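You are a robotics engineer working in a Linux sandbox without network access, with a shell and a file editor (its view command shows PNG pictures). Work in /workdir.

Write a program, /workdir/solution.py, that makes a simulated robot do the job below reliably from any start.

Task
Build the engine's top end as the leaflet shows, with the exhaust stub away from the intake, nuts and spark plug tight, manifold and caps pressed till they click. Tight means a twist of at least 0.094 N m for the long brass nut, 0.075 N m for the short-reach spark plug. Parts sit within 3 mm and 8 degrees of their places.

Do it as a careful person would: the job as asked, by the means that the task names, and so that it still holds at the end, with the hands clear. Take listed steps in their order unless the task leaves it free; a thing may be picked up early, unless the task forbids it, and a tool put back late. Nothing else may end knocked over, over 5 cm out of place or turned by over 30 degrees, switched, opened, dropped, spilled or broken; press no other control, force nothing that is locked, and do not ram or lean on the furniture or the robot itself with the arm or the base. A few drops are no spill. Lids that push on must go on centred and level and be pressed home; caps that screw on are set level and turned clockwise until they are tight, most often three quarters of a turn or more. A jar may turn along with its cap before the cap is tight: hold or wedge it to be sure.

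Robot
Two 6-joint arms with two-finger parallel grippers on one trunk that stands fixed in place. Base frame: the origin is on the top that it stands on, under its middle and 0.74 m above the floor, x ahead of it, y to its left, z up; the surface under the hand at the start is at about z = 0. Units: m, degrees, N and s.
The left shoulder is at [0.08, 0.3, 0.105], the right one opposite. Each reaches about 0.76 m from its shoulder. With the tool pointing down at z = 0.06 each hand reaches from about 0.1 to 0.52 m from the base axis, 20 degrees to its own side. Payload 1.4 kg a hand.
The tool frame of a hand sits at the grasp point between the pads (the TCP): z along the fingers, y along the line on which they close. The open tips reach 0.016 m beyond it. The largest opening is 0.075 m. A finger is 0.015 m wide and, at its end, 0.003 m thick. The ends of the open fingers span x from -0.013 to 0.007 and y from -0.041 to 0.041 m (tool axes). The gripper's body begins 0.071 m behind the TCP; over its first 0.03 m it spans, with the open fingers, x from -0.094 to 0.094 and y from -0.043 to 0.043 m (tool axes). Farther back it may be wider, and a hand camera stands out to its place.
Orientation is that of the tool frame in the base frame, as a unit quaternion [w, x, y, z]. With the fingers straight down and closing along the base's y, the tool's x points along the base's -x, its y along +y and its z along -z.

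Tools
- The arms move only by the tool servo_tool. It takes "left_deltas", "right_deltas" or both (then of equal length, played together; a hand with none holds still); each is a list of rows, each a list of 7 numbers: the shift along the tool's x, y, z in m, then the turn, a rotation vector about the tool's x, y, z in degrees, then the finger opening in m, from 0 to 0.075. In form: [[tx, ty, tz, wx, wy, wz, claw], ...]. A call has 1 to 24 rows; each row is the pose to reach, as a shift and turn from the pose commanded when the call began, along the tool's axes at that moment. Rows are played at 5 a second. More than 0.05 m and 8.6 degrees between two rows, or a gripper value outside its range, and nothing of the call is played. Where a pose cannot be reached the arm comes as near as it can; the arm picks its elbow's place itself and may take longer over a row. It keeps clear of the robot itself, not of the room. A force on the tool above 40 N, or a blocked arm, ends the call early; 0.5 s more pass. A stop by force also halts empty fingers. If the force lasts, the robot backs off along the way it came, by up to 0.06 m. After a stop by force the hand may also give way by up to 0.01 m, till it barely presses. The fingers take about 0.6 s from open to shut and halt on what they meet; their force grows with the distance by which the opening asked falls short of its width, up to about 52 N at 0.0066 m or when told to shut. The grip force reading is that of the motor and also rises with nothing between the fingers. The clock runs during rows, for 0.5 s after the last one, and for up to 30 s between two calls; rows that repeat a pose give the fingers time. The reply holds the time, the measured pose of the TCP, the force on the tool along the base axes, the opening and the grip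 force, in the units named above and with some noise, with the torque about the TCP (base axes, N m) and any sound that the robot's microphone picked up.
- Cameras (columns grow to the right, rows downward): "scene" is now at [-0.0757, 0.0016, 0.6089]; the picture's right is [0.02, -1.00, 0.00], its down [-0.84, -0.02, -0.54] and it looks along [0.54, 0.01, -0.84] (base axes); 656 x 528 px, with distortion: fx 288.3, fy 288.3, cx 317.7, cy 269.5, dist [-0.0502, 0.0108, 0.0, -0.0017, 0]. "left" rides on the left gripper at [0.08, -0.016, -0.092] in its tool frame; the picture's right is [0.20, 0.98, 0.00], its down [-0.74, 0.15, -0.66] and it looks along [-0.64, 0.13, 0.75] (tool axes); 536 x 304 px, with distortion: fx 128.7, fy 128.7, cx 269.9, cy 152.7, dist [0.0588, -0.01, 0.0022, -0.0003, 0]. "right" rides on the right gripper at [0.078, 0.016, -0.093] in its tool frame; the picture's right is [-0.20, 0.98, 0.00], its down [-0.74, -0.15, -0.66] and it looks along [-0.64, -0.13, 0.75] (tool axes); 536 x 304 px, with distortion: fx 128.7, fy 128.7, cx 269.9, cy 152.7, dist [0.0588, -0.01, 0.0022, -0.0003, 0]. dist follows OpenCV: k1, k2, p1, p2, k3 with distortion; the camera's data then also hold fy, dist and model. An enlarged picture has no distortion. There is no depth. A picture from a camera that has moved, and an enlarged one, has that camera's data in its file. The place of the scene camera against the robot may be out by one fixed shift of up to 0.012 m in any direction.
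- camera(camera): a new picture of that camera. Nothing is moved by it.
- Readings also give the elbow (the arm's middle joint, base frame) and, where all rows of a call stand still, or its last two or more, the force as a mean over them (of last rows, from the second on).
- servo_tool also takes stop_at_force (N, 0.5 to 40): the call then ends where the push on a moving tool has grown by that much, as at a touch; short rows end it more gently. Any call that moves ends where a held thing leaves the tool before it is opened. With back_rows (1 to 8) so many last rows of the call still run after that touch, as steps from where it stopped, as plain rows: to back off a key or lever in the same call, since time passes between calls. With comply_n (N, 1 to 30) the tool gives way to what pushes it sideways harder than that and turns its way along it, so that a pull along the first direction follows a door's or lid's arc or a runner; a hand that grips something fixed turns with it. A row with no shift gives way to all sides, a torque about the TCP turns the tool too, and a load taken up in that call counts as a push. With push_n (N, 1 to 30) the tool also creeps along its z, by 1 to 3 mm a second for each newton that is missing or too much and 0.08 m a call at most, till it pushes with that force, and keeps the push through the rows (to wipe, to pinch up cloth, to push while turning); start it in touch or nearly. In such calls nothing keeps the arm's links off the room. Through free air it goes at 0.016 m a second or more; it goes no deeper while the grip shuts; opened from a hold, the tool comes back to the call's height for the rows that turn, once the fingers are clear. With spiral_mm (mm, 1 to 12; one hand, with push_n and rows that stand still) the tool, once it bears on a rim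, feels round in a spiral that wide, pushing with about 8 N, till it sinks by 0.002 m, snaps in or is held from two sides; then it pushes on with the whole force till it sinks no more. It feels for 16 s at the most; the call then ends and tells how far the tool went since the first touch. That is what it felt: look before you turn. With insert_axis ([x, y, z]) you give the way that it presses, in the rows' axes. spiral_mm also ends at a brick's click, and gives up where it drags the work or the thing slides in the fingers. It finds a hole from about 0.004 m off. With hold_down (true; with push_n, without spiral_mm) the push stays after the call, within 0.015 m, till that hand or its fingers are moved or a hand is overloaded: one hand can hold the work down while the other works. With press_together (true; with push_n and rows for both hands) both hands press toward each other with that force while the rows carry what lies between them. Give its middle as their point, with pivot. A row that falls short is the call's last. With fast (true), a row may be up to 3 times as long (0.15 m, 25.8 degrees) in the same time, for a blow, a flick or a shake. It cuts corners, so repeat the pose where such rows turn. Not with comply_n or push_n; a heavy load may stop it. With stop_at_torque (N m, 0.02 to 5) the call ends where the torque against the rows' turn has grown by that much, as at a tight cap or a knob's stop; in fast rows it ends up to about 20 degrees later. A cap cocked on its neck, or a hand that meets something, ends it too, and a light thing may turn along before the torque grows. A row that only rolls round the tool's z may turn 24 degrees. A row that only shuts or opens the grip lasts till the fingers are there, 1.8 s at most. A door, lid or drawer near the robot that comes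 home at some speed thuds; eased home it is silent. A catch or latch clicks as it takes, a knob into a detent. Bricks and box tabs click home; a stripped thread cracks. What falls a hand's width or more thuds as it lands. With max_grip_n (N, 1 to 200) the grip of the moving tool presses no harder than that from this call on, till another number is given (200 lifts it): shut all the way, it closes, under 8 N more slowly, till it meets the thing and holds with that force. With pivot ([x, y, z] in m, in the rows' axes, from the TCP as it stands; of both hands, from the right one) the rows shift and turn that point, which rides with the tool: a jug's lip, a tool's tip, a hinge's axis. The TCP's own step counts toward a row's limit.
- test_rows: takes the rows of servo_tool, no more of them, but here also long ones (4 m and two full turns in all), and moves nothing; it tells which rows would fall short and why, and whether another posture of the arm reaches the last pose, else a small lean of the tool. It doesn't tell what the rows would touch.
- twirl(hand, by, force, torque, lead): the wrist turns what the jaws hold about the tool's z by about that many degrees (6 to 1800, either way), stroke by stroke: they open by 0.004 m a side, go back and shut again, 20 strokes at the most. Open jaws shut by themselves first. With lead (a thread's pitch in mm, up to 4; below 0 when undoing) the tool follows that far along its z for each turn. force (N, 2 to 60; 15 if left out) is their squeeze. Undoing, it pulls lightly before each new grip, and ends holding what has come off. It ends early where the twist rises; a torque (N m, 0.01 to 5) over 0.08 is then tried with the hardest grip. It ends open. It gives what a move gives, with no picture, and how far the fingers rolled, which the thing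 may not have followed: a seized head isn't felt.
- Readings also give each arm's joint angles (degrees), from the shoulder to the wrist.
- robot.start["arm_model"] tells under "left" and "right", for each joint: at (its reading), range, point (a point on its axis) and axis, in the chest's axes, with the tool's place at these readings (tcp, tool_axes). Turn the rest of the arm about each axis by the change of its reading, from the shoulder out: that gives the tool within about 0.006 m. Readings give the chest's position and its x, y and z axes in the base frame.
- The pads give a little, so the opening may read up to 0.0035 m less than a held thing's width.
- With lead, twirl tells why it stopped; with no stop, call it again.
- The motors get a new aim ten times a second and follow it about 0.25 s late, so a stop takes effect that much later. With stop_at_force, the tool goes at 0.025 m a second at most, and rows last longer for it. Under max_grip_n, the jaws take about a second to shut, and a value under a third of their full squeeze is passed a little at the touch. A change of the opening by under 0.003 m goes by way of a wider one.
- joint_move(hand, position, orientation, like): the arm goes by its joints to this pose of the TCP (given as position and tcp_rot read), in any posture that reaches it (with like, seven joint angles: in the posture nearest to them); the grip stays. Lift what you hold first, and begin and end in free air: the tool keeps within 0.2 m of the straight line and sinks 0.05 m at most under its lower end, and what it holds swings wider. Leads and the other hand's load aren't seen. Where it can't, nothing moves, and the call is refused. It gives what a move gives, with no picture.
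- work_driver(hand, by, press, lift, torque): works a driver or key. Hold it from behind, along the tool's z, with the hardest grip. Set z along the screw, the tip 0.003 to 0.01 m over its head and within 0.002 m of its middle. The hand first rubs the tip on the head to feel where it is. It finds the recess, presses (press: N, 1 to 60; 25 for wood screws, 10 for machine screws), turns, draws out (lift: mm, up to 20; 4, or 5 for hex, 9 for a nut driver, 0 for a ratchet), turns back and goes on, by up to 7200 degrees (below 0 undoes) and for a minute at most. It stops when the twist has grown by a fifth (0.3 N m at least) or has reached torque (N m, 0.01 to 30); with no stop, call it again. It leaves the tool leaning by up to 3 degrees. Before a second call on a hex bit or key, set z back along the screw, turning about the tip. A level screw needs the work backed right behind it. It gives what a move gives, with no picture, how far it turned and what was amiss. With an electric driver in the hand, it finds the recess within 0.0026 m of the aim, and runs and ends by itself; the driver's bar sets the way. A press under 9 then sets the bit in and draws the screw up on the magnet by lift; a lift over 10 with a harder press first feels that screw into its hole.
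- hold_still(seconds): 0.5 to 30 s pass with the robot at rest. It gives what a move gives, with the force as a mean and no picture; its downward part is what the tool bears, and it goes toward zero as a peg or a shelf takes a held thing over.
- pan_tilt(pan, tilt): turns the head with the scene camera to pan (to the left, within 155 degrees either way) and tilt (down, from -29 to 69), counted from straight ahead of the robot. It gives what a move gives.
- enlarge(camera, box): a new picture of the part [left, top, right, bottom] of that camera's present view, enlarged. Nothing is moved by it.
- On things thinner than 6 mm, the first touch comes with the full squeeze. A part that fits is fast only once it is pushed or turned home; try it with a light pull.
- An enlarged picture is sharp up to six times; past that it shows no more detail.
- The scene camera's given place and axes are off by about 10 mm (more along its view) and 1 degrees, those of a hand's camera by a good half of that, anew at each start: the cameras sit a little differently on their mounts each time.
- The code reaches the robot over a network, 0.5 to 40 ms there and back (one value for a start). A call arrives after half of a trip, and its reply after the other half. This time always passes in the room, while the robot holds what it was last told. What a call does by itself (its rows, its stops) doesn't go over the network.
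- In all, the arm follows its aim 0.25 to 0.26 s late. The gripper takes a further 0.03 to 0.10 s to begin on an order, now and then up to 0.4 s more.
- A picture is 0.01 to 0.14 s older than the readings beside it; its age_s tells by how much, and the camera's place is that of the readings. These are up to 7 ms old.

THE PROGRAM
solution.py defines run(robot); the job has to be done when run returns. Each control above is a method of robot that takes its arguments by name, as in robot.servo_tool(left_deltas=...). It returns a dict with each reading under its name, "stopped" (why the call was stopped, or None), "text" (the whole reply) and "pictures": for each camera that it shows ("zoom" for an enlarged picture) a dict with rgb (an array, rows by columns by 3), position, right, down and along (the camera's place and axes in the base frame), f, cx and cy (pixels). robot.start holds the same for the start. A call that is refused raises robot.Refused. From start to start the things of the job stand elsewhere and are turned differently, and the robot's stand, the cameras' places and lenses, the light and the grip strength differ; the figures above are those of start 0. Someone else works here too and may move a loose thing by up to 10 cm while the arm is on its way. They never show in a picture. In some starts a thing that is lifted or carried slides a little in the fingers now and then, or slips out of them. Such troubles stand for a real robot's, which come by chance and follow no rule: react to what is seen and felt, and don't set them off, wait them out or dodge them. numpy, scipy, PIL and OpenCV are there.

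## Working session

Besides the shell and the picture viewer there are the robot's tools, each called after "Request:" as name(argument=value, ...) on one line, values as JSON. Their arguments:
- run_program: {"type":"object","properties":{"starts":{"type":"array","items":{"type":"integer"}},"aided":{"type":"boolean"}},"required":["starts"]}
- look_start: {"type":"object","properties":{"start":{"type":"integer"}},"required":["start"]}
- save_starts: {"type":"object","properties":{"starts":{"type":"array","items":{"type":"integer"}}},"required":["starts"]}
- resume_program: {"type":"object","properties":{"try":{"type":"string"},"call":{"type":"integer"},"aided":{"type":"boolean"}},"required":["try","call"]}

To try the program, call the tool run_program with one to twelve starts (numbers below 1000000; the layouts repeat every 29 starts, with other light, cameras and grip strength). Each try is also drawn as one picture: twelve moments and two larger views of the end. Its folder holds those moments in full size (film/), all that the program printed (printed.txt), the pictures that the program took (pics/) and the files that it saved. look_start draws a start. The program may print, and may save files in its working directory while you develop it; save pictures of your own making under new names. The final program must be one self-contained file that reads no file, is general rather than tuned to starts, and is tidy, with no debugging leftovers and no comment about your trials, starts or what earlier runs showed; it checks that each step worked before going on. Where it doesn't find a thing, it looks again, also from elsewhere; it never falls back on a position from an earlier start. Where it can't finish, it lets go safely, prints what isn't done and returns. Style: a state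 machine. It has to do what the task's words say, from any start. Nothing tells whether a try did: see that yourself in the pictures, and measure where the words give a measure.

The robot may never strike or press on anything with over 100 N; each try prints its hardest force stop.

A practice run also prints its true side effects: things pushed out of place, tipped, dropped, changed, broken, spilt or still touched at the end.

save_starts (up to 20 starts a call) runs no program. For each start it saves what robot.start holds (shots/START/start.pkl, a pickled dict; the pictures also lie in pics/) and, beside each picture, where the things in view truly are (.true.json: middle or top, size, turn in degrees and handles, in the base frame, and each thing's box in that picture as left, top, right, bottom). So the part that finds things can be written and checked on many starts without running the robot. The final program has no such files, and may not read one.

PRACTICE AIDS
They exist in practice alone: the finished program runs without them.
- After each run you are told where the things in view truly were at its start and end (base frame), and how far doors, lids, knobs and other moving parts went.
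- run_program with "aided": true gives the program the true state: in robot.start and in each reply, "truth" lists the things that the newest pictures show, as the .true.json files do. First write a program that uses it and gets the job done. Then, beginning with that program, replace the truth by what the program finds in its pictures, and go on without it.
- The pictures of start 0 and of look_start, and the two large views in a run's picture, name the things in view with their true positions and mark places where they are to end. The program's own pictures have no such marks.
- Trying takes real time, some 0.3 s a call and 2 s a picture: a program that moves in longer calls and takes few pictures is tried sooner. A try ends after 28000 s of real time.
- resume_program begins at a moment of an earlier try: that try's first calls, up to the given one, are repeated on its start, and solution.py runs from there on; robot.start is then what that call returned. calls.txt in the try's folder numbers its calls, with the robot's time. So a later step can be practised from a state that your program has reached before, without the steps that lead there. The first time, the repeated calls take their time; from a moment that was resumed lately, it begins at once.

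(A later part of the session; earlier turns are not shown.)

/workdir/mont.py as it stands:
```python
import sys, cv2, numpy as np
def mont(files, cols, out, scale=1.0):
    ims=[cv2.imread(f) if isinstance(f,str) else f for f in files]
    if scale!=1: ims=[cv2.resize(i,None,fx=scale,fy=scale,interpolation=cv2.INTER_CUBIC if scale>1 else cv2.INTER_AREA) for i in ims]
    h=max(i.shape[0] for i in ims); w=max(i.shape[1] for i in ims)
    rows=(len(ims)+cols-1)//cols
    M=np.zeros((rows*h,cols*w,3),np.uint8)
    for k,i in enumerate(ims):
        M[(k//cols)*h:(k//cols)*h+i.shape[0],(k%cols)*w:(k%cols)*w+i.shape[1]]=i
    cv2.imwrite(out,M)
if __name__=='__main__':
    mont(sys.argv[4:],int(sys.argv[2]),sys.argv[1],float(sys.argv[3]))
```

View /workdir/tmp/a.png

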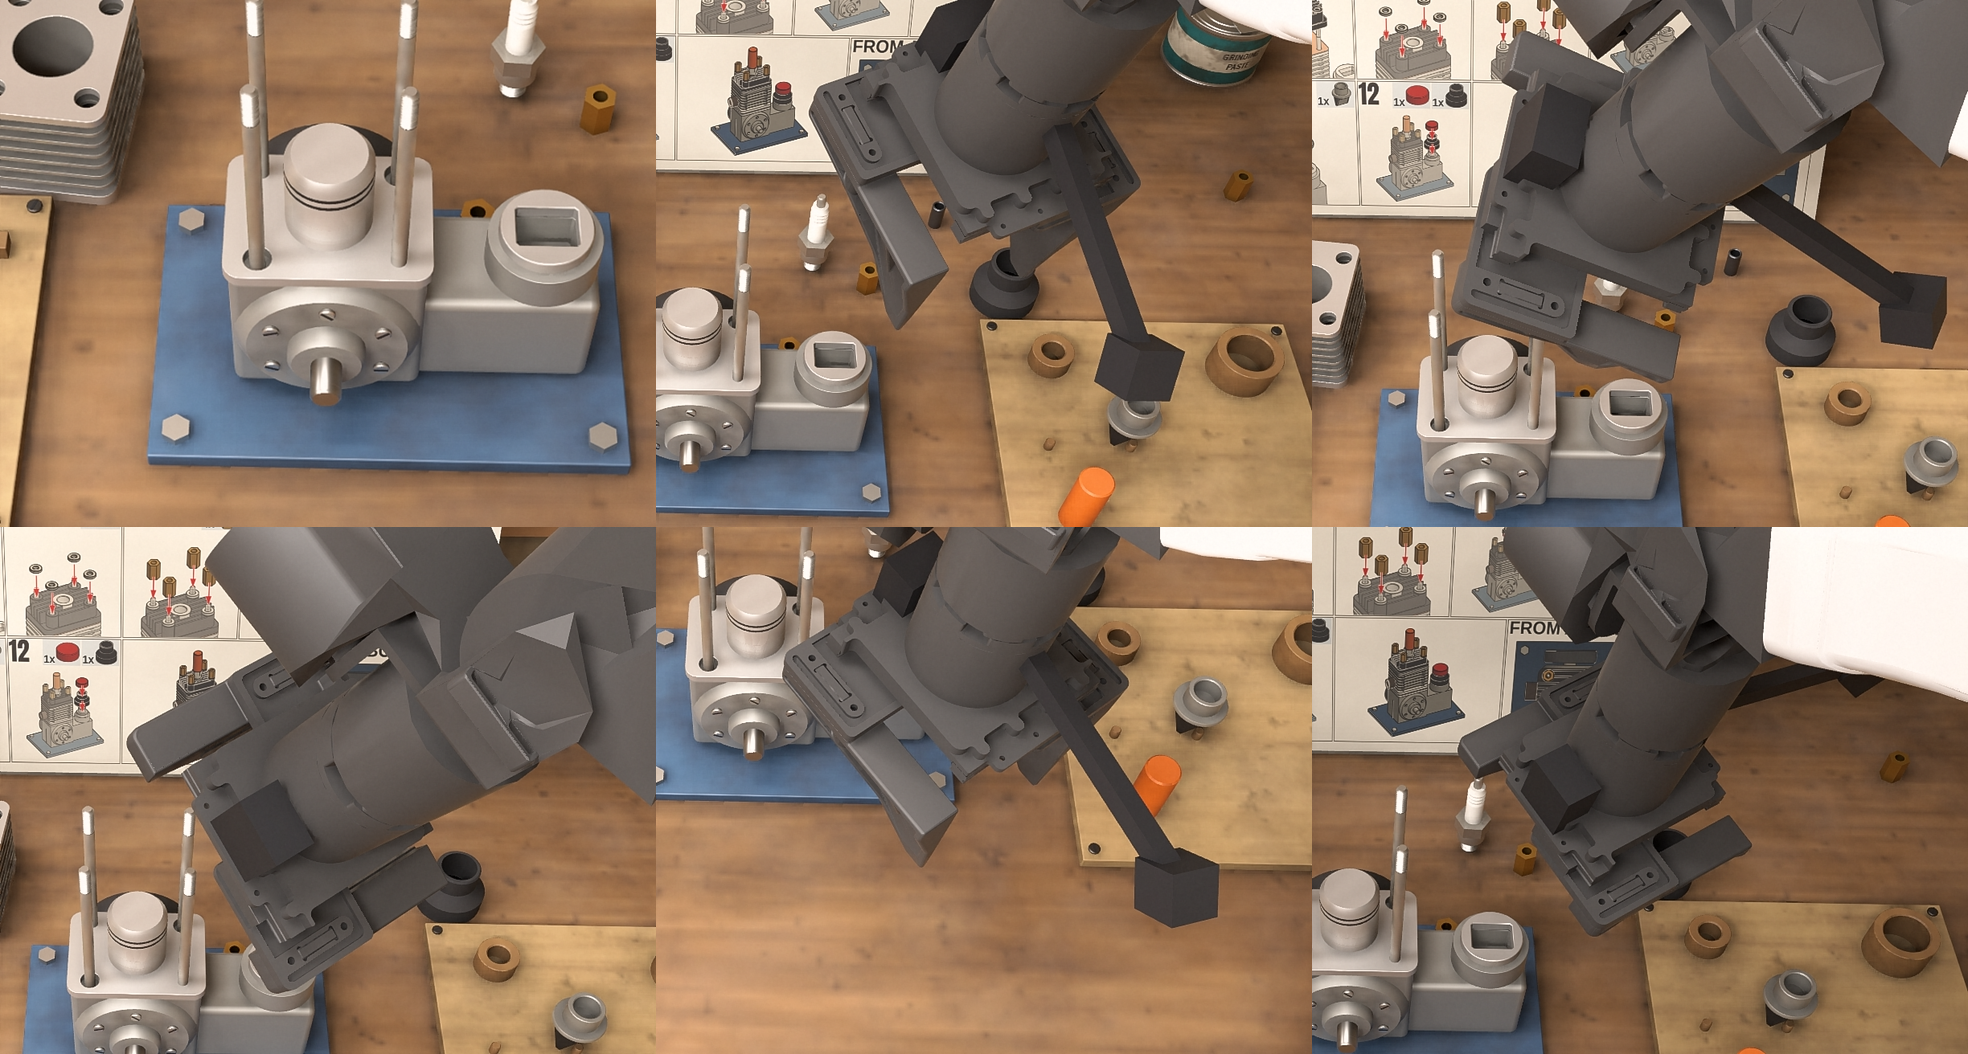

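View /workdir/tmp/b.png

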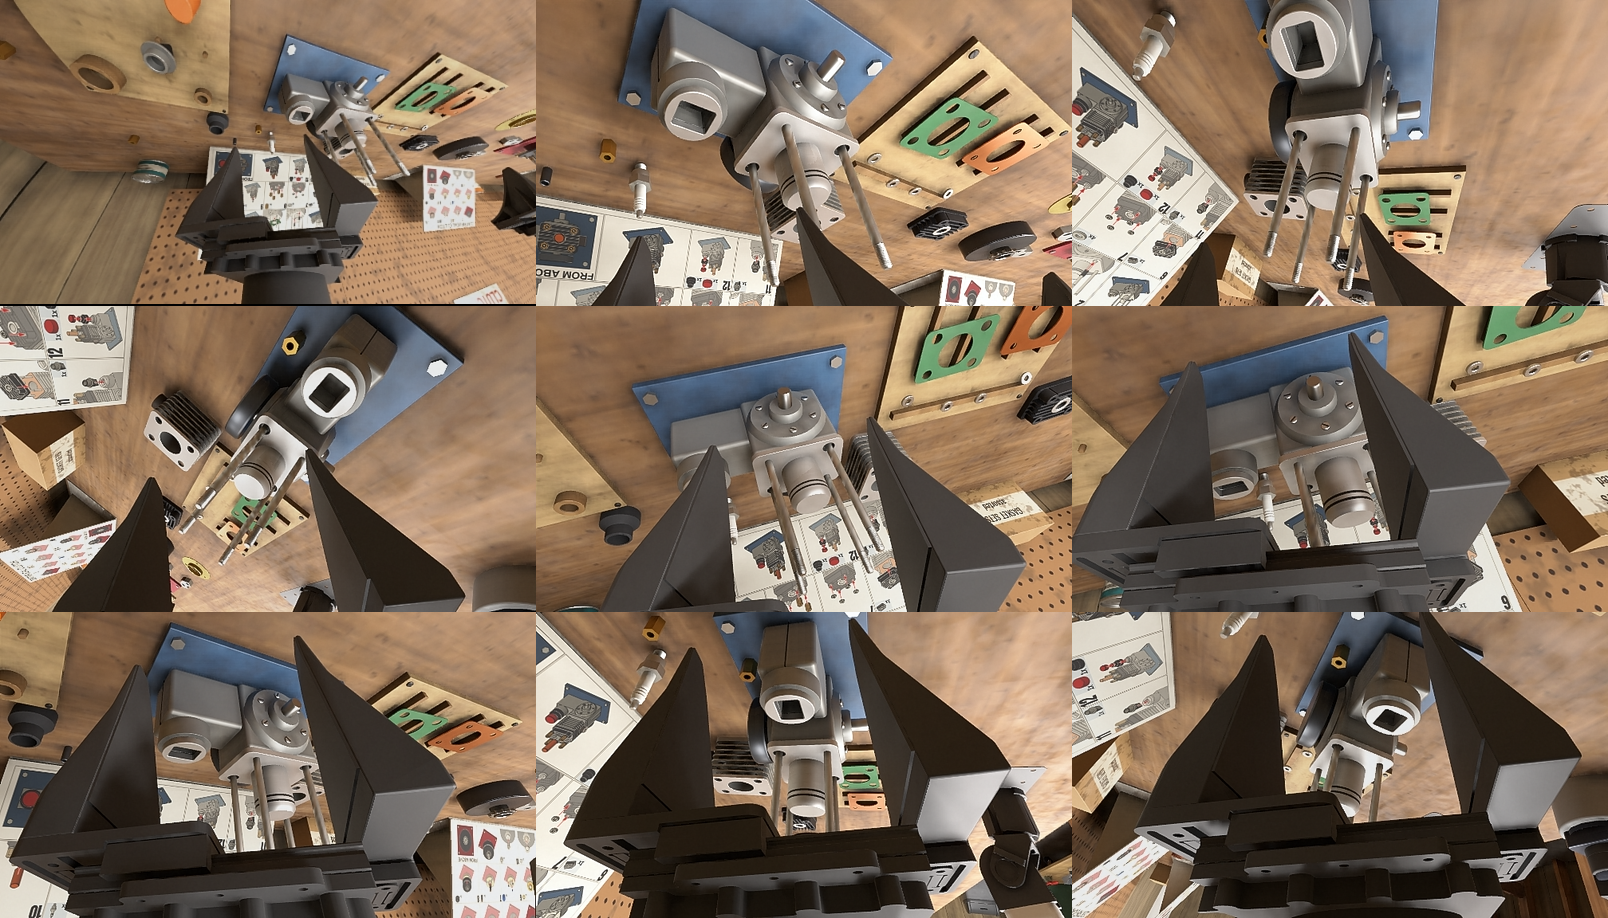

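```bash
cd /workdir; cat > dev/du.py <<'EOF'
import numpy as np, json, glob, cv2, pickle
np.set_printoptions(precision=4,suppress=True,linewidth=170)
def rundir(run): return sorted(glob.glob(f'/workdir/runs/{run}*'))[0]
def load(run,n):
    f=glob.glob(f'{rundir(run)}/pics/{int(n):03d}_*.png')[0]
    c={k:(np.array(v) if isinstance(v,list) else v) for k,v in json.load(open(f[:-4]+'.json')).items()}
    c['rgb']=cv2.imread(f)[:,:,::-1].copy(); return c
def log(run): return pickle.load(open(rundir(run)+'/log.pkl','rb'))
def ray(c,u,v): return c['along']+c['right']*(u-c['cx'])/c['f']+c['down']*(v-c['cy'])/c['f']
def hit(c,u,v,val,ax=2):
    d=ray(c,u,v); return c['position']+d*(val-c['position'][ax])/d[ax]
EOF
cd dev; python3 - <<'EOF'
from du import *
c=load('004',4)
for n,u,v in [('plate',148,455),('plate',630,461),('plate',168,206),('plate',611,211)]: print(n,hit(c,u,v,0.008))
for n,u,v in [('bolt',175,426),('bolt',603,435),('bolt',190,218)]: print(n,hit(c,u,v,0.012))
b=hit(c,238,378,0.008);print('case foot',b,hit(c,416,380,0.008), 'intake foot',hit(c,586,373,0.008))
for z in (0.06,0.065,0.07,0.075):
    print(z,[hit(c,u,v,z) for u,v in [(256,261),(399,263),(392,175),(223,270),(434,272),(229,155)]])
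    p=hit(c,256,261,z); print('   tip',hit(c,249,87,p[0],0),hit(c,410,88,p[0],0))
c=load('002',6)
print(hit(c,214,134,0.295,0),hit(c,219,54,0.333,0))
EOF
cd ..; python3 - <<'EOF'
import pickle,numpy as np,cv2
np.set_printoptions(precision=3,suppress=True)
for s in range(20):
    c=pickle.load(open(f'shots/{s}/start.pkl','rb'))['pictures']['scene']
    im=c['rgb'].astype(float); m=((im[...,2]>1.35*im[...,0])&(im[...,2]>60)).astype(np.uint8)
    v,u=np.nonzero(m); K=np.array([[c['f'],0,c['cx']],[0,c['f'],c['cy']],[0,0,1]])
    x=cv2.undistortPoints(np.c_[u,v].astype(float)[:,None],K,c['dist'])[:,0]
    d=c['along']+x[:,:1]*c['right']+x[:,1:]*c['down']; P=c['position']+d*((0.008-c['position'][2])/d[:,2:])
    P=P[(P[:,0]<0.44)&(abs(P[:,1])<0.3)&(P[:,0]>0.1)]
    (x,y),(a,b),an=cv2.minAreaRect((P[:,:2]*1000).astype(np.float32)); print(s,round(x),round(y),round(a),round(b),round(an,1),end=' | ')
EOF
```

```text
plate [0.2594 0.0703 0.008 ]
plate [ 0.2603 -0.1221  0.008 ]
plate [0.3845 0.0701 0.008 ]
plate [ 0.3854 -0.1242  0.008 ]
bolt [0.2706 0.06   0.012 ]
bolt [ 0.2698 -0.1114  0.012 ]
bolt [0.375  0.0597 0.012 ]
case foot [0.2963 0.0358 0.008 ] [ 0.2967 -0.0373  0.008 ] intake foot [ 0.3014 -0.1074  0.008 ]
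0.06 [array([0.3182, 0.0279, 0.06  ]), array([ 0.3183, -0.0282,  0.06  ]), array([ 0.3622, -0.0258,  0.06  ]), array([0.3136, 0.0407, 0.06  ]), array([ 0.3143, -0.0418,  0.06  ]), array([0.3713, 0.0408, 0.06  ])]
   tip [0.3182 0.028  0.162 ] [ 0.3182 -0.0271  0.1627]
0.065 [array([0.3146, 0.0277, 0.065 ]), array([ 0.3147, -0.0279,  0.065 ]), array([ 0.3582, -0.0255,  0.065 ]), array([0.3101, 0.0403, 0.065 ]), array([ 0.3107, -0.0414,  0.065 ]), array([0.3673, 0.0405, 0.065 ])]
   tip [0.3146 0.0277 0.1661] [ 0.3146 -0.0269  0.1668]
0.07 [array([0.311 , 0.0275, 0.07  ]), array([ 0.3111, -0.0276,  0.07  ]), array([ 0.3542, -0.0253,  0.07  ]), array([0.3065, 0.04  , 0.07  ]), array([ 0.3072, -0.041 ,  0.07  ]), array([0.3632, 0.0401, 0.07  ])]
   tip [0.311  0.0275 0.1702] [ 0.311  -0.0266  0.1709]
0.075 [array([0.3074, 0.0272, 0.075 ]), array([ 0.3076, -0.0274,  0.075 ]), array([ 0.3502, -0.025 ,  0.075 ]), array([0.303 , 0.0396, 0.075 ]), array([ 0.3036, -0.0406,  0.075 ]), array([0.3591, 0.0397, 0.075 ])]
   tip [0.3074 0.0272 0.1743] [ 0.3074 -0.0264  0.1749]
[0.295  0.0264 0.1888] [0.333  0.0259 0.191 ]
0 314 -26 188 109 88.9 | 1 273 78 194 119 89.5 | 2 270 89 193 112 89.9 | 3 326 88 115 191 0.2 | 4 235 -28 187 99 89.2 | 5 303 90 180 104 89.4 | 6 313 -74 125 188 0.7 | 7 283 81 103 176 0.2 | 8 309 -68 120 186 0.0 | 9 300 48 109 185 0.0 | 10 317 42 185 109 89.6 | 11 304 48 188 107 88.1 | 12 287 24 185 92 88.7 | 13 308 -68 181 116 89.0 | 14 259 39 186 109 90.0 | 15 345 -78 195 128 89.3 | 16 327 -74 123 192 0.1 | 17 307 19 186 103 88.6 | 18 318 -75 121 188 0.4 | 19 315 20 108 184 0.1 | 
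```

```bash
cd /workdir; mkdir -p src; cat > src/a_geometry.py <<'EOF'
"""Builds the top end of the engine. Lengths are in millimetres, angles in degrees."""
import itertools
import math

import cv2
import numpy as np

cv2.setNumThreads(1)


# ---------------------------------------------------------------- poses

def rot(vector):
    """The rotation matrix of a rotation vector."""
    return cv2.Rodrigues(np.radians(np.asarray(vector, float)))[0]


def rotvec(R):
    return np.degrees(cv2.Rodrigues(np.ascontiguousarray(R[:3, :3]))[0][:, 0])


def pose(R=None, p=(0, 0, 0)):
    T = np.eye(4)
    T[:3, 3] = p
    if R is not None:
        T[:3, :3] = R[:3, :3]
    return T


def shift(x=0.0, y=0.0, z=0.0):
    return pose(None, (x, y, z))


def turn(axis, angle):
    """A turn about the x, y or z axis (0, 1, 2)."""
    i, j = (axis + 1) % 3, (axis + 2) % 3
    T = np.eye(4)
    T[i, i] = T[j, j] = math.cos(math.radians(angle))
    T[j, i] = math.sin(math.radians(angle))
    T[i, j] = -T[j, i]
    return T


def inv(T):
    return pose(T[:3, :3].T, -T[:3, :3].T @ T[:3, 3])


def apply(T, points):
    return np.asarray(points) @ T[:3, :3].T + T[:3, 3]


def unit(v):
    return v / (np.linalg.norm(v, axis=-1, keepdims=True) + 1e-12)


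def norm(v):
    return float(np.linalg.norm(v))


def nudged(T, step):
    """T shifted by step[:3] and turned about its own origin by step[3:], both in outer axes."""
    return pose(rot(step[3:6]) @ T[:3, :3], T[:3, 3] + step[:3])


def gap(A, B):
    """The step that nudges A onto B."""
    return np.r_[B[:3, 3] - A[:3, 3], rotvec(B[:3, :3] @ A[:3, :3].T)]


def yaw_of(T):
    return math.degrees(math.atan2(T[1, 0] - T[0, 1], T[0, 0] + T[1, 1]))


def tilt_of(T):
    return math.degrees(math.acos(max(-1.0, min(1.0, T[2, 2]))))


def wrap(angle, period=360.0):
    return (angle + period / 2) % period - period / 2


# ---------------------------------------------------------------- shapes

def circle(radius, z, sides=24):
    a = (np.arange(sides) + 0.5) * 2 * np.pi / sides
    return np.c_[radius * np.cos(a), radius * np.sin(a), np.full(sides, z)]


def oblong(length, width, z, corner=0.0):
    arc = np.radians([0, 22.5, 45, 67.5, 90] if corner else [45])
    points = [(sx * (length / 2 - corner) + corner * math.cos(a), sy * (width / 2 - corner) + corner * math.sin(a), z)
              for k, (sx, sy) in enumerate(((1, 1), (-1, 1), (-1, -1), (1, -1))) for a in arc + k * np.pi / 2]
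    return np.array(points)


class Shape:
    """Four-cornered faces, and points along their edges with the normals on either side."""

    def __init__(self, faces, edges):
        self.faces = faces
        self.normals = unit(np.cross(faces[:, 2] - faces[:, 0], faces[:, 3] - faces[:, 1]))
        self.edges = edges

    def __add__(self, other):
        return Shape(np.concatenate([self.faces, other.faces]), np.concatenate([self.edges, other.edges]))

    def __radd__(self, other):
        return self

    def moved(self, T):
        edges = self.edges @ T[:3, :3].T
        edges[:, 0] += T[:3, 3]
        faces = apply(T, self.faces)
        return Shape(faces if np.linalg.det(T) > 0 else faces[:, ::-1], edges)

    def at(self, x=0.0, y=0.0, z=0.0):
        return self.moved(shift(x, y, z))

    def where(self, keep):
        """The same body with only those edge points for which keep(x, y, z) holds."""
        return Shape(self.faces, self.edges[keep(*self.edges[:, 0].T)])

    def blank(self):
        return Shape(self.faces, self.edges[:0])


def loft(rings, step=2.5):
    """The skin over anticlockwise rings that run up the outside of a body."""
    rings = np.array(rings, float)
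    after = np.roll(rings, -1, 1)
    faces = np.stack([rings[:-1], after[:-1], after[1:], rings[1:]], 2)
    normals = unit(np.cross(faces[:, :, 2] - faces[:, :, 0], faces[:, :, 3] - faces[:, :, 1]))
    first = 0 if np.allclose(rings[0], rings[-1]) else 1
    lines = [np.stack([rings[:-1], after[:-1], np.roll(normals, 1, 0), normals], 2)[first:],
             np.stack([rings[:-1], rings[1:], np.roll(normals, 1, 1), normals], 2)]
    lines = np.concatenate([each.reshape(-1, 4, 3) for each in lines])
    lines = lines[(lines[:, 2] * lines[:, 3]).sum(1) < 0.9995]
    counts = np.ceil(np.linalg.norm(lines[:, 1] - lines[:, 0], axis=1) / step).astype(int)
    edges = np.repeat(lines, counts, 0)
    along = np.concatenate([(np.arange(n) + 0.5) / n for n in counts])
    edges[:, 1] -= edges[:, 0]
    edges[:, 0] += along[:, None] * edges[:, 1]
    edges[:, 1] = unit(edges[:, 1])
    return Shape(faces.reshape(-1, 4, 3), edges)


def lathe(profile, sides=24, step=2.5):
    return loft([circle(r, z, sides) for r, z in profile], step)


def prism(ring, top, step=2.5):
    up = np.array([0, 0, top - ring[0, 2]])
    middle = np.broadcast_to(ring.mean(0), ring.shape)
    return loft([middle, ring, ring + up, middle + up], step)


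def block(length, width, bottom, top, corner=0.0, step=2.5):
    return prism(oblong(length, width, bottom, corner), top, step)


def rim(ring, step=2.5):
    """The edge of a hole in a face that looks up."""
    edges = prism(ring - (0, 0, 1), ring[0, 2], step).edges
    edges = edges[edges[:, 0, 2] > ring[0, 2] - 0.01]
    edges[:, 2], edges[:, 3] = (0, 0, 1), (0, 0, 0.5)
    return Shape(np.zeros((0, 4, 3)), edges)


def hidden(points, eye, bodies, slack=0.7):
    """Which of the points lie behind one of the bodies, each a (shape, pose), as seen from the eye."""
    rays = (points - eye).astype(np.float32)
    rays *= 1 - slack / np.linalg.norm(rays, axis=1, keepdims=True)
    covered = np.zeros(len(points), bool)
    for shape, T in bodies:
        faces = shape.faces - apply(inv(T), eye)
        depth = (faces[:, 0] * shape.normals).sum(1)
        front = depth < 0
        faces = faces[front]
        own = rays @ T[:3, :3].astype(np.float32)
        inside = own @ (shape.normals[front] / depth[front, None]).T.astype(np.float32) > 1
        walls = np.cross(faces, np.roll(faces, -1, 1)).astype(np.float32)
        for k in range(4):
            inside &= own @ walls[:, k].T <= 0
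        covered |= inside.any(1)
    return covered


def outline(shape, T, eye, others=(), most=500):
    """The edge points of a shape that show from the eye, and their directions, in the shape's frame."""
    point, along, first, second = shape.edges.transpose(1, 0, 2)
    sight = apply(inv(T), eye) - point
    a, b = (first * sight).sum(1) > 0, (second * sight).sum(1) > 0
    chosen = np.flatnonzero((a != b) | (a & ((first * second).sum(1) < 0.85)))
    if len(chosen) > most:
        chosen = chosen[np.linspace(0, len(chosen) - 1, most).astype(int)]
    chosen = chosen[~hidden(apply(T, point[chosen]), eye, [(shape, T), *others])]
    return point[chosen], along[chosen]
EOF
cat > src/c_vision.py <<'EOF'


# ---------------------------------------------------------------- pictures

class View:
    """A picture with the pose T of its camera (x to the right, y down, z along the view)."""

    def __init__(self, picture):
        self.rgb = np.ascontiguousarray(picture["rgb"], np.uint8)
        self.height, self.width = self.rgb.shape[:2]
        self.f = float(picture["f"])
        self.centre = np.array([picture["cx"], picture["cy"]], float)
        self.dist = picture.get("dist")
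        u, _, vt = np.linalg.svd(np.array([picture[k] for k in ("right", "down", "along")], float).T)
        self.read = pose(u @ vt, 1000 * np.asarray(picture["position"], float))
        self.T = self.read
        self._tones = self._fields = None

    @property
    def eye(self):
        return self.T[:3, 3]

    def pixels(self, local):
        """The pixels of points given in the camera's frame."""
        xy = local[..., :2] / np.maximum(local[..., 2:], 1e-3)
        if self.dist is not None:
            k1, k2, p1, p2 = self.dist[:4]
            x, y = np.clip(xy[..., 0], -9, 9), np.clip(xy[..., 1], -9, 9)
            r2 = np.minimum(x * x + y * y, 5.0)
            grow = 1 + k1 * r2 + k2 * r2 * r2
            xy = np.stack([x * grow + 2 * p1 * x * y + p2 * (r2 + 2 * x * x),
                           y * grow + 2 * p2 * x * y + p1 * (r2 + 2 * y * y)], -1)
        return xy * self.f + self.centre

    def project(self, points):
        return self.pixels(apply(inv(self.T), points))

    def shows(self, uv, border=3):
        return ((uv >= border) & (uv <= (self.width - 1 - border, self.height - 1 - border))).all(-1)

    def rays(self, uv):
        xy = (np.asarray(uv, float) - self.centre) / self.f
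        return np.concatenate([xy, np.ones_like(xy[..., :1])], -1) @ self.T[:3, :3].T

    def on_level(self, uv, z):
        """Where the rays of an enlarged picture meet the level z."""
        ray = self.rays(uv)
        return self.eye + ray * (z - self.eye[2]) / ray[..., 2:]

    @property
    def tones(self):
        if self._tones is None:
            self._tones = cv2.GaussianBlur(np.log(self.rgb.astype(np.float32) + 25), (0, 0), 0.8)
        return self._tones

    @property
    def fields(self):
        """For eight directions, how clearly an edge with that normal passes each pixel."""
        if self._fields is None:
            gx, gy = (cv2.Sobel(self.tones, cv2.CV_32F, k, 1 - k, scale=1 / 8) for k in (1, 0))
            total = np.ones((1, 3), np.float32)
            xx, yy, xy = (cv2.transform(each, total) for each in (gx * gx, gy * gy, gx * gy))
            power = xx + yy + 1e-9
            strength = power / (power + EDGE ** 2)
            c, s = (xx - yy) / power, 2 * xy / power
            self._fields = []
            for k in range(8):
                match = np.maximum(c * math.cos(k * math.pi / 4) + s * math.sin(k * math.pi / 4), 0)
                field = cv2.GaussianBlur(strength * match * match, (0, 0), 1.0)
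                self._fields.append(field - 0.6 * cv2.blur(field, (13, 13)))
        return self._fields

    def trace(self, T, points, along):
        """The pixels and picture normals of edge points whose frame has the pose T in the camera's."""
        uv = self.pixels(apply(T, points))
        direction = unit(self.pixels(apply(T, points + 0.2 * along)) - uv)
        return uv, direction[:, ::-1] * (1, -1)

    def slide(self, uv, normal, reach):
        """How well the edge points match the picture for each shift of up to reach pixels."""
        size = 2 * reach + 1
        score = np.zeros((size, size), np.float32)
        bins = np.round(np.arctan2(normal[:, 1], normal[:, 0]) * 8 / np.pi).astype(int) % 8
        for (u, v), k in zip((np.round(uv).astype(int) - reach).tolist(), bins.tolist()):
            a, b = max(-u, 0), max(-v, 0)
            patch = self.fields[k][v + b:max(v + size, 0), u + a:max(u + size, 0)]
            score[b:b + patch.shape[0], a:a + patch.shape[1]] += patch
        return score / max(len(uv), 1)

    def crossings(self, uv, normal, reach):
        """The places and strengths of the edges that cross each normal."""
        steps = np.arange(-reach - 2, reach + 3, dtype=np.float32)
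        line = uv[:, None] + steps[None, :, None] * normal[:, None]
        side = normal[:, None, ::-1] * (1, -1)
        left, right = (cv2.remap(self.tones, (line + k * side).astype(np.float32), None, cv2.INTER_LINEAR,
                                 borderMode=cv2.BORDER_REPLICATE) for k in (-1, 1))
        both = left + right
        across = (((both[:, 2:] - both[:, :-2]) / 4) ** 2).sum(2)
        lengthwise = (((left - right)[:, 2:-2] / 2) ** 2).sum(2)
        slope = np.sqrt(across)
        before, here, beyond = slope[:, :-2], slope[:, 1:-1], slope[:, 2:]
        peak = (here >= before) & (here > beyond)
        place = steps[2:-2] + peak * (beyond - before) / (2 * np.abs(2 * here - before - beyond) + 1e-9)
        return place, peak * here ** 2 / (here ** 2 + 5 * lengthwise + EDGE ** 2)


EDGE = 0.035


class Fit:
    """Draws modelled edges onto those of pictures.

    Each sighting is (view, points, directions, place); place(x) gives the points' frame in the camera's
    for the unknowns x, which start at zero with the given spread."""

    def __init__(self, sightings, spread, reach=6, start=None):
        spread = np.asarray(spread, float)
        self.prior = np.linalg.inv(spread) if spread.ndim == 2 else np.diag(1 / spread ** 2)
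        self.x = np.zeros(len(spread)) if start is None else np.array(start, float)
        self.sightings = sightings
        self.score, self.count, self.information = 0.0, 0, 0 * self.prior
        for width in (reach, max(3, reach // 2), 3):
            self._refine(width)

    def _refine(self, reach):
        slopes, places, strengths = [], [], []
        for view, points, along, place in self.sightings:
            uv, normal = view.trace(place(self.x), points, along)
            seen = view.shows(uv)
            if seen.any():
                uv, normal, points = uv[seen], normal[seen], points[seen]
                moves = [view.pixels(apply(place(self.x + 0.02 * e), points)) - uv for e in np.eye(len(self.x))]
                slopes.append((np.array(moves) * normal).sum(2).T / 0.02)
                found = view.crossings(uv, normal, reach)
                places.append(found[0])
                strengths.append(found[1])
        if not slopes:
            return
        J, place, strength = (np.concatenate(each) for each in (slopes, places, strengths))
        step = np.zeros(len(self.x))
        for sigma in np.geomspace(reach / 2, max(0.7, reach / 6), 6):
            share = strength * np.exp(-0.5 * ((place - (J @ step)[:, None]) / sigma) ** 2)
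            total = share.sum(1) + 1e-9
            weight = total / (total + 0.3) / (1 + sigma ** 2)
            self.information = J.T @ (J * weight[:, None])
            pull = J.T @ (weight * (share * place).sum(1) / total)
            step = np.linalg.solve(self.information + self.prior, pull - self.prior @ self.x)
        self.x = self.x + step
        self.support = (strength * np.exp(-0.5 * ((place - (J @ step)[:, None]) / 1.2) ** 2)).max(1)
        self.score, self.count = float(self.support.mean()), len(J)
EOF
cat >> dev/du.py <<'EOF'
def src(*names):
    import __main__
    for f in sorted(glob.glob('/workdir/src/*.py')):
        if not names or f.split('/')[-1][0] in names[0]:
            exec(compile(open(f).read(),f,'exec'),__main__.__dict__)
def draw(view,items,scale=2,im=None,crop=None):
    im=cv2.resize(view.rgb[:,:,::-1],None,fx=scale,fy=scale,interpolation=cv2.INTER_CUBIC) if im is None else im
    cols=[(0,255,0),(0,0,255),(255,0,255),(255,255,0),(0,255,255)]
    for k,uv in enumerate(items):
        for u,v in (np.asarray(uv)+0.5)*scale-0.5:
            if abs(u)<1e4 and abs(v)<1e4: cv2.circle(im,(int(round(u)),int(round(v))),1 if scale>1 else 0,cols[k%5],-1)
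    return im
import sys; sys.path.insert(0,'/workdir')
from mont import mont
EOF
cat > dev/ba1.py <<'EOF'
from du import *
src('ac')
from scipy.optimize import least_squares
# hand-picked correspondences
O={4:dict(pNL=(148,455),pNR=(630,461),pFL=(168,206),pFR=(611,211),bNL=(175,426),bNR=(603,435),bFL=(190,218),sNL=(256,261),sNR=(399,263),tNL=(249,88),tNR=(410,89),pis=(330,153),int=(547,226),shaft=(324,393)),
13:dict(pNL=(892-536,57),pFR=(618-536,103),bNL=(875-536,68),bFR=(634-536,99),sNL=(845-536,149),sNR=(784-536,125),tNL=(890-536,267),int=(692-536,114),shaft=(835-536,55),pis=(806-536,198)),
35:dict(pNL=(845-536,345-305),pNR=(632-536,385-305),bNL=(836-536,362-305),bNR=(650-536,399-305),sNL=(828-536,447-305),sNR=(771-536,462-305),pis=(809-536,499-305),shaft=(784-536,391-305)),
24:dict(pNR=(464,361-305),bNR=(437,368-305),int=(329,390-305),pis=(252,483-305),sFR=(265,428-305)),
}
def pts(p):
    px,pl,pr,bi,sx,sy,dz,tz,pz,iy,iz,shx,shz=p
    return dict(pNL=(-px,pl,8),pNR=(-px,-pr,8),pFL=(px,pl,8),pFR=(px,-pr,8),bNL=(-px+bi,pl-bi,12),bNR=(-px+bi,-pr+bi,12),bFL=(px-bi,pl-bi,12),bFR=(px-bi,-pr+bi,12),
     sNL=(-sx,sy,dz),sNR=(-sx,-sy,dz),sFR=(sx,-sy,dz),tNL=(-sx,sy,tz),tNR=(-sx,-sy,tz),pis=(0,0,pz),int=(0,-iy,iz),shaft=(-shx,0,shz))
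V={n:View(load('004',n)) for n in O}
p0=np.array([60,70,120,10,19,27,83,183,120,85,85,58,45.])
def res(x):
    P=pts(x[:13]); r=[[(x[1]+x[2]-190)*10]]
    for k,n in enumerate(O):
        d=x[13+6*k:19+6*k]; V[n].T=nudged(V[n].read,d)
        r.append((V[n].project(np.array([P[a] for a in O[n]])+(322,0,0))-np.array(list(O[n].values()))).ravel()); r.append(d*0.01)
    return np.concatenate(r)
s=least_squares(res,np.r_[p0,np.zeros(24)],loss='soft_l1'); print(s.x[:13].round(1)); print(s.x[13:].reshape(-1,6).round(1)); print(np.abs(s.fun).max())
EOF
cd dev; python3 ba1.py
```

```text
[ 61.8  69.8 120.2  10.5  22.4  26.1  85.9 180.3 120.4  82.6  78.6  53.9  42.6]
[[  5.2  -3.9  -8.4   0.3   0.    0.2]
 [  1.6 -11.2   5.8  -1.    2.4  -2.4]
 [-22.  -18.2 -15.2   0.2  -5.8  -0.9]
 [ -0.8 -23.6   6.9  -1.7  -0.1  -4.3]]
3.322963839880117
```

```bash
cd /workdir; cat > dev/bal.py <<'EOF'
# generic bundle adjustment of shape parameters and poses (exec'd after src)
def vis_idx(shape,T,eye,others=(),most=1500):
    point, along, first, second = shape.edges.transpose(1, 0, 2)
    sight = apply(inv(T), eye) - point
    a, b = (first * sight).sum(1) > 0, (second * sight).sum(1) > 0
    ch = np.flatnonzero((a != b) | (a & ((first * second).sum(1) < 0.85)))
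    if len(ch)>most: ch=ch[np.linspace(0,len(ch)-1,most).astype(int)]
    return ch[~hidden(apply(T, point[ch]), eye, [(shape, T), *others])]
def bundle(make,P,views,fixed=(),reaches=(6,4,3,3,3),others=lambda v:(),sp=3):
    P={k:v+0.00137*(1+i%5) for i,(k,v) in enumerate(P.items())}
    keys=[k for k in P if k not in fixed]; n=len(keys)
    for reach in reaches:
        S=make(**P); dS=[]
        for k in keys:
            for e in (1e-4,-1e-4):
                S2=make(**{**P,k:P[k]+e})
                if len(S2.edges)==len(S.edges): break
            dS.append((S2.edges[:,0]-S.edges[:,0])/e)
        Js,pl,st=[],[],[]
        for i,v in enumerate(views):
            ch=vis_idx(S,np.eye(4),v.eye,others(v)); uv,nm=v.trace(inv(v.T),S.edges[ch,0],S.edges[ch,1]); ok=v.shows(uv); ch,uv,nm=ch[ok],uv[ok],nm[ok]; p=S.edges[ch,0]
            J=np.zeros((len(ch),n+6*len(views)))
            for j in range(n): J[:,j]=((v.project(p+0.01*dS[j][ch])-uv)*nm).sum(1)/0.01
            for j in range(6): J[:,n+6*i+j]=((v.pixels(apply(inv(nudged(v.T,0.01*np.eye(6)[j])),p))-uv)*nm).sum(1)/0.01
            a,b=v.crossings(uv,nm,reach); Js.append(J);pl.append(a);st.append(b)
        J,pl,st=map(np.concatenate,(Js,pl,st)); step=np.zeros(J.shape[1])
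        for sg in np.geomspace(reach/2,max(0.7,reach/6),6):
            sh=st*np.exp(-0.5*((pl-(J@step)[:,None])/sg)**2); t=sh.sum(1)+1e-9; w=t/(t+0.3)
            step=np.linalg.solve(J.T@(J*w[:,None])+np.eye(len(step))/sp**2,J.T@(w*(sh*pl).sum(1)/t))
        for j,k in enumerate(keys): P[k]+=step[j]
        for i,v in enumerate(views): v.T=nudged(v.T,step[n+6*i:n+6*i+6])
    print({k:round(float(v),1) for k,v in P.items()}, 'support',round(w.mean(),2))
    return P
def locate(v,S,others=(),reach=50,rolls=(-6,-3,0,3,6),zooms=(-20,0,20),centre=(0,0,60)):
    p,a=outline(S,np.eye(4),v.eye,others,900); C=[]
    d=unit(np.array(centre)-v.eye)
    for r in rolls:
        for z in zooms:
            T=nudged(v.T,np.r_[d*z,d*r]); uv,nm=v.trace(inv(T),p,a); sc=v.slide(uv,nm,reach); j,i=np.unravel_index(sc.argmax(),sc.shape)
            C.append((sc.max(),T,np.array([i,j])-reach))
    best=None
    for s,T,sh in sorted(C,key=lambda c:-c[0])[:6]:
        z=apply(inv(T),centre)[2]; T=T@shift(*(-sh*z/v.f))
        f=Fit([(v,p,a,lambda x:inv(nudged(T,x)))],[20]*3+[5]*3,12)
        if best is None or f.score>best[0]: best=(f.score,nudged(T,f.x))
    v.T=best[1]; return best[0]
def over(v,S,scale=2,others=()):
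    return draw(v,[v.project(outline(S,np.eye(4),v.eye,others,2500)[0])],scale)
EOF
cat > dev/ba2.py <<'EOF'
from du import *
src('ac'); exec(open('bal.py').read())
def make(pw,pl,py,pz,bi,br,bz,sx,sy,sr,tz,tc,tr,dw,dl,dz,dt,dc,cw,cl,pr,pt,pc,g1,g2,iy,ir,ih,jr,jz,hw,hl,bw,bl,bh,az,ar,ax,vr,vx,hr,hx,fr,f0,f1):
    S=block(pw,pl,0,pz,step=4).at(0,-py)
    for a in (-1,1):
        for b in (-1,1):
            S+=prism(circle(br,pz,6),bz).at(a*(pw/2-bi),b*(pl/2-bi)-py).where(lambda x,y,z:z>9)
            S+=lathe([(sr,dz),(sr,tz-tc),(tr,tz),(0,tz)],16).at(a*sx,b*sy).where(lambda x,y,z:abs(z-tz+tc)>0.2)
    S+=block(dw,dl,dz-dt,dz,dc)+block(cw,cl,pz,dz-dt,4)
    S+=lathe([(pr,dz),(pr,pt-pc),(pr-2,pt),(0,pt)],32)+rim(circle(pr+.1,g1,32))+rim(circle(pr+.1,g2,32))
    S+=lathe([(ir,bh),(ir,ih),(jr,ih),(jr,jz),(0,jz)],32).at(0,-iy)+rim(oblong(hw,hl,jz)).at(0,-iy)
    S+=block(bw,bl,pz,bh,5).at(0,-bl/2)
    S+=lathe([(0,-f1),(fr,-f1),(fr,-f0),(0,-f0)],32).moved(shift(0,0,az)@turn(1,-90))
    S+=lathe([(vr,cw/2),(vr,vx),(hr,vx),(hr,hx),(ar,hx),(ar,ax),(0,ax)],32).moved(shift(0,0,az)@turn(1,-90))
    return S
P=dict(pw=123,pl=190,py=25,pz=8,bi=10,br=6,bz=12,sx=20,sy=26.5,sr=3,tz=181,tc=3,tr=1.2,dw=58,dl=78,dz=85,dt=6,dc=7,cw=52,cl=72,pr=16.5,pt=120,pc=3,g1=112,g2=108,iy=82,ir=22,ih=70,jr=18,jz=78,hw=18,hl=24,bw=44,bl=106,bh=54,az=44,ar=6,ax=56,vr=32,vx=31,hr=14,hx=40,fr=33,f0=32,f1=48)
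V=[];N=[]
for n in [4,8,13,19,24,30,35,40,46,51,57,64,69,74,80,86,91,96,102,107,113]:
    v=View(load('004',n)); v.read=shift(-322)@v.read; v.T=v.read
    s=locate(v,make(**P)); print(n,round(s,2),gap(v.read,v.T).round(1))
    if s>0.36: V.append(v);N.append(n)
P=bundle(make,P,V,fixed=('pl','pz'),reaches=(8,6,4,4,3,3,3))
pickle.dump((P,{n:v.T for n,v in zip(N,V)}),open('ba2.pkl','wb'))
S=make(**P); mont([over(V[k],S,1.6) for k in (0,2,3,-1)],2,'/workdir/tmp/a.png')
EOF
cd dev; time python3 ba2.py
```

```text
4 0.45 [  1.4  -1.4 -14.5   0.3  -0.6  -0.2]
8 0.47 [  0.8 -13.5   0.8   0.9   1.7  -2.1]
13 0.46 [  0.1 -15.1   1.7   0.2   2.   -2.4]
19 0.53 [  7.2 -24.1  -5.9   0.    2.5  -1.3]
24 0.52 [ 14.5 -24.2  -2.9  -0.8   2.7  -1.4]
30 0.52 [ 1.3 -7.9  1.5 -0.2  0.9 -1.8]
35 0.52 [  4.2 -10.4   4.9  -1.2   1.3  -1.7]
40 0.4 [17.4 -9.5 11.9 -0.6  3.9 -1.9]
46 0.42 [  0.3 -19.9  -4.4   0.9  -0.4  -1.7]
51 0.43 [  7.2 -21.4  -0.5   0.5   2.1  -2.2]
57 0.42 [ 15.5 -24.7  -3.    0.5   3.   -1.9]
64 0.41 [ 21.1 -16.4   8.3   1.6  -0.2  -0.6]
69 0.4 [ 19.  -15.    7.4   1.2   0.   -0.3]
74 0.42 [  6.8 -17.4   1.9   0.6  -0.6  -0.3]
80 0.45 [ -2.  -10.9  -3.6   0.6  -0.5   0.5]
86 0.45 [28.1 -7.3  5.7  0.8  0.4 -0.6]
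91 0.46 [26.3 -7.2  3.8  0.6 -0.1 -0.5]
96 0.31 [29.8 -4.6  6.1  0.4  1.3 -0.9]
102 0.35 [ 24.7 -12.2   8.4   1.3   0.5  -1.3]
107 0.4 [  6.7 -18.8   0.7   0.7  -0.7   0. ]
113 0.37 [  0.8 -14.7   7.2   2.   -0.4   0.1]
{'pw': 124.0, 'pl': 190.0, 'py': 25.1, 'pz': 8.0, 'bi': 10.9, 'br': 6.0, 'bz': 12.2, 'sx': 20.0, 'sy': 26.1, 'sr': 2.9, 'tz': 178.7, 'tc': 1.8, 'tr': 1.7, 'dw': 58.3, 'dl': 78.3, 'dz': 84.0, 'dt': 0.1, 'dc': 7.2, 'cw': 58.0, 'cl': 77.8, 'pr': 16.2, 'pt': 121.6, 'pc': 2.6, 'g1': 113.1, 'g2': 111.0, 'iy': 82.2, 'ir': 22.0, 'ih': 73.8, 'jr': 17.8, 'jz': 79.7, 'hw': 17.4, 'hl': 23.6, 'bw': 42.8, 'bl': 104.7, 'bh': 56.0, 'az': 44.2, 'ar': 5.4, 'ax': 56.0, 'vr': 31.1, 'vx': 33.0, 'hr': 13.7, 'hx': 41.1, 'fr': 32.2, 'f0': 36.1, 'f1': 51.6} support 0.5
real	0m9.236s
user	0m14.119s
sys	0m0.276s
```

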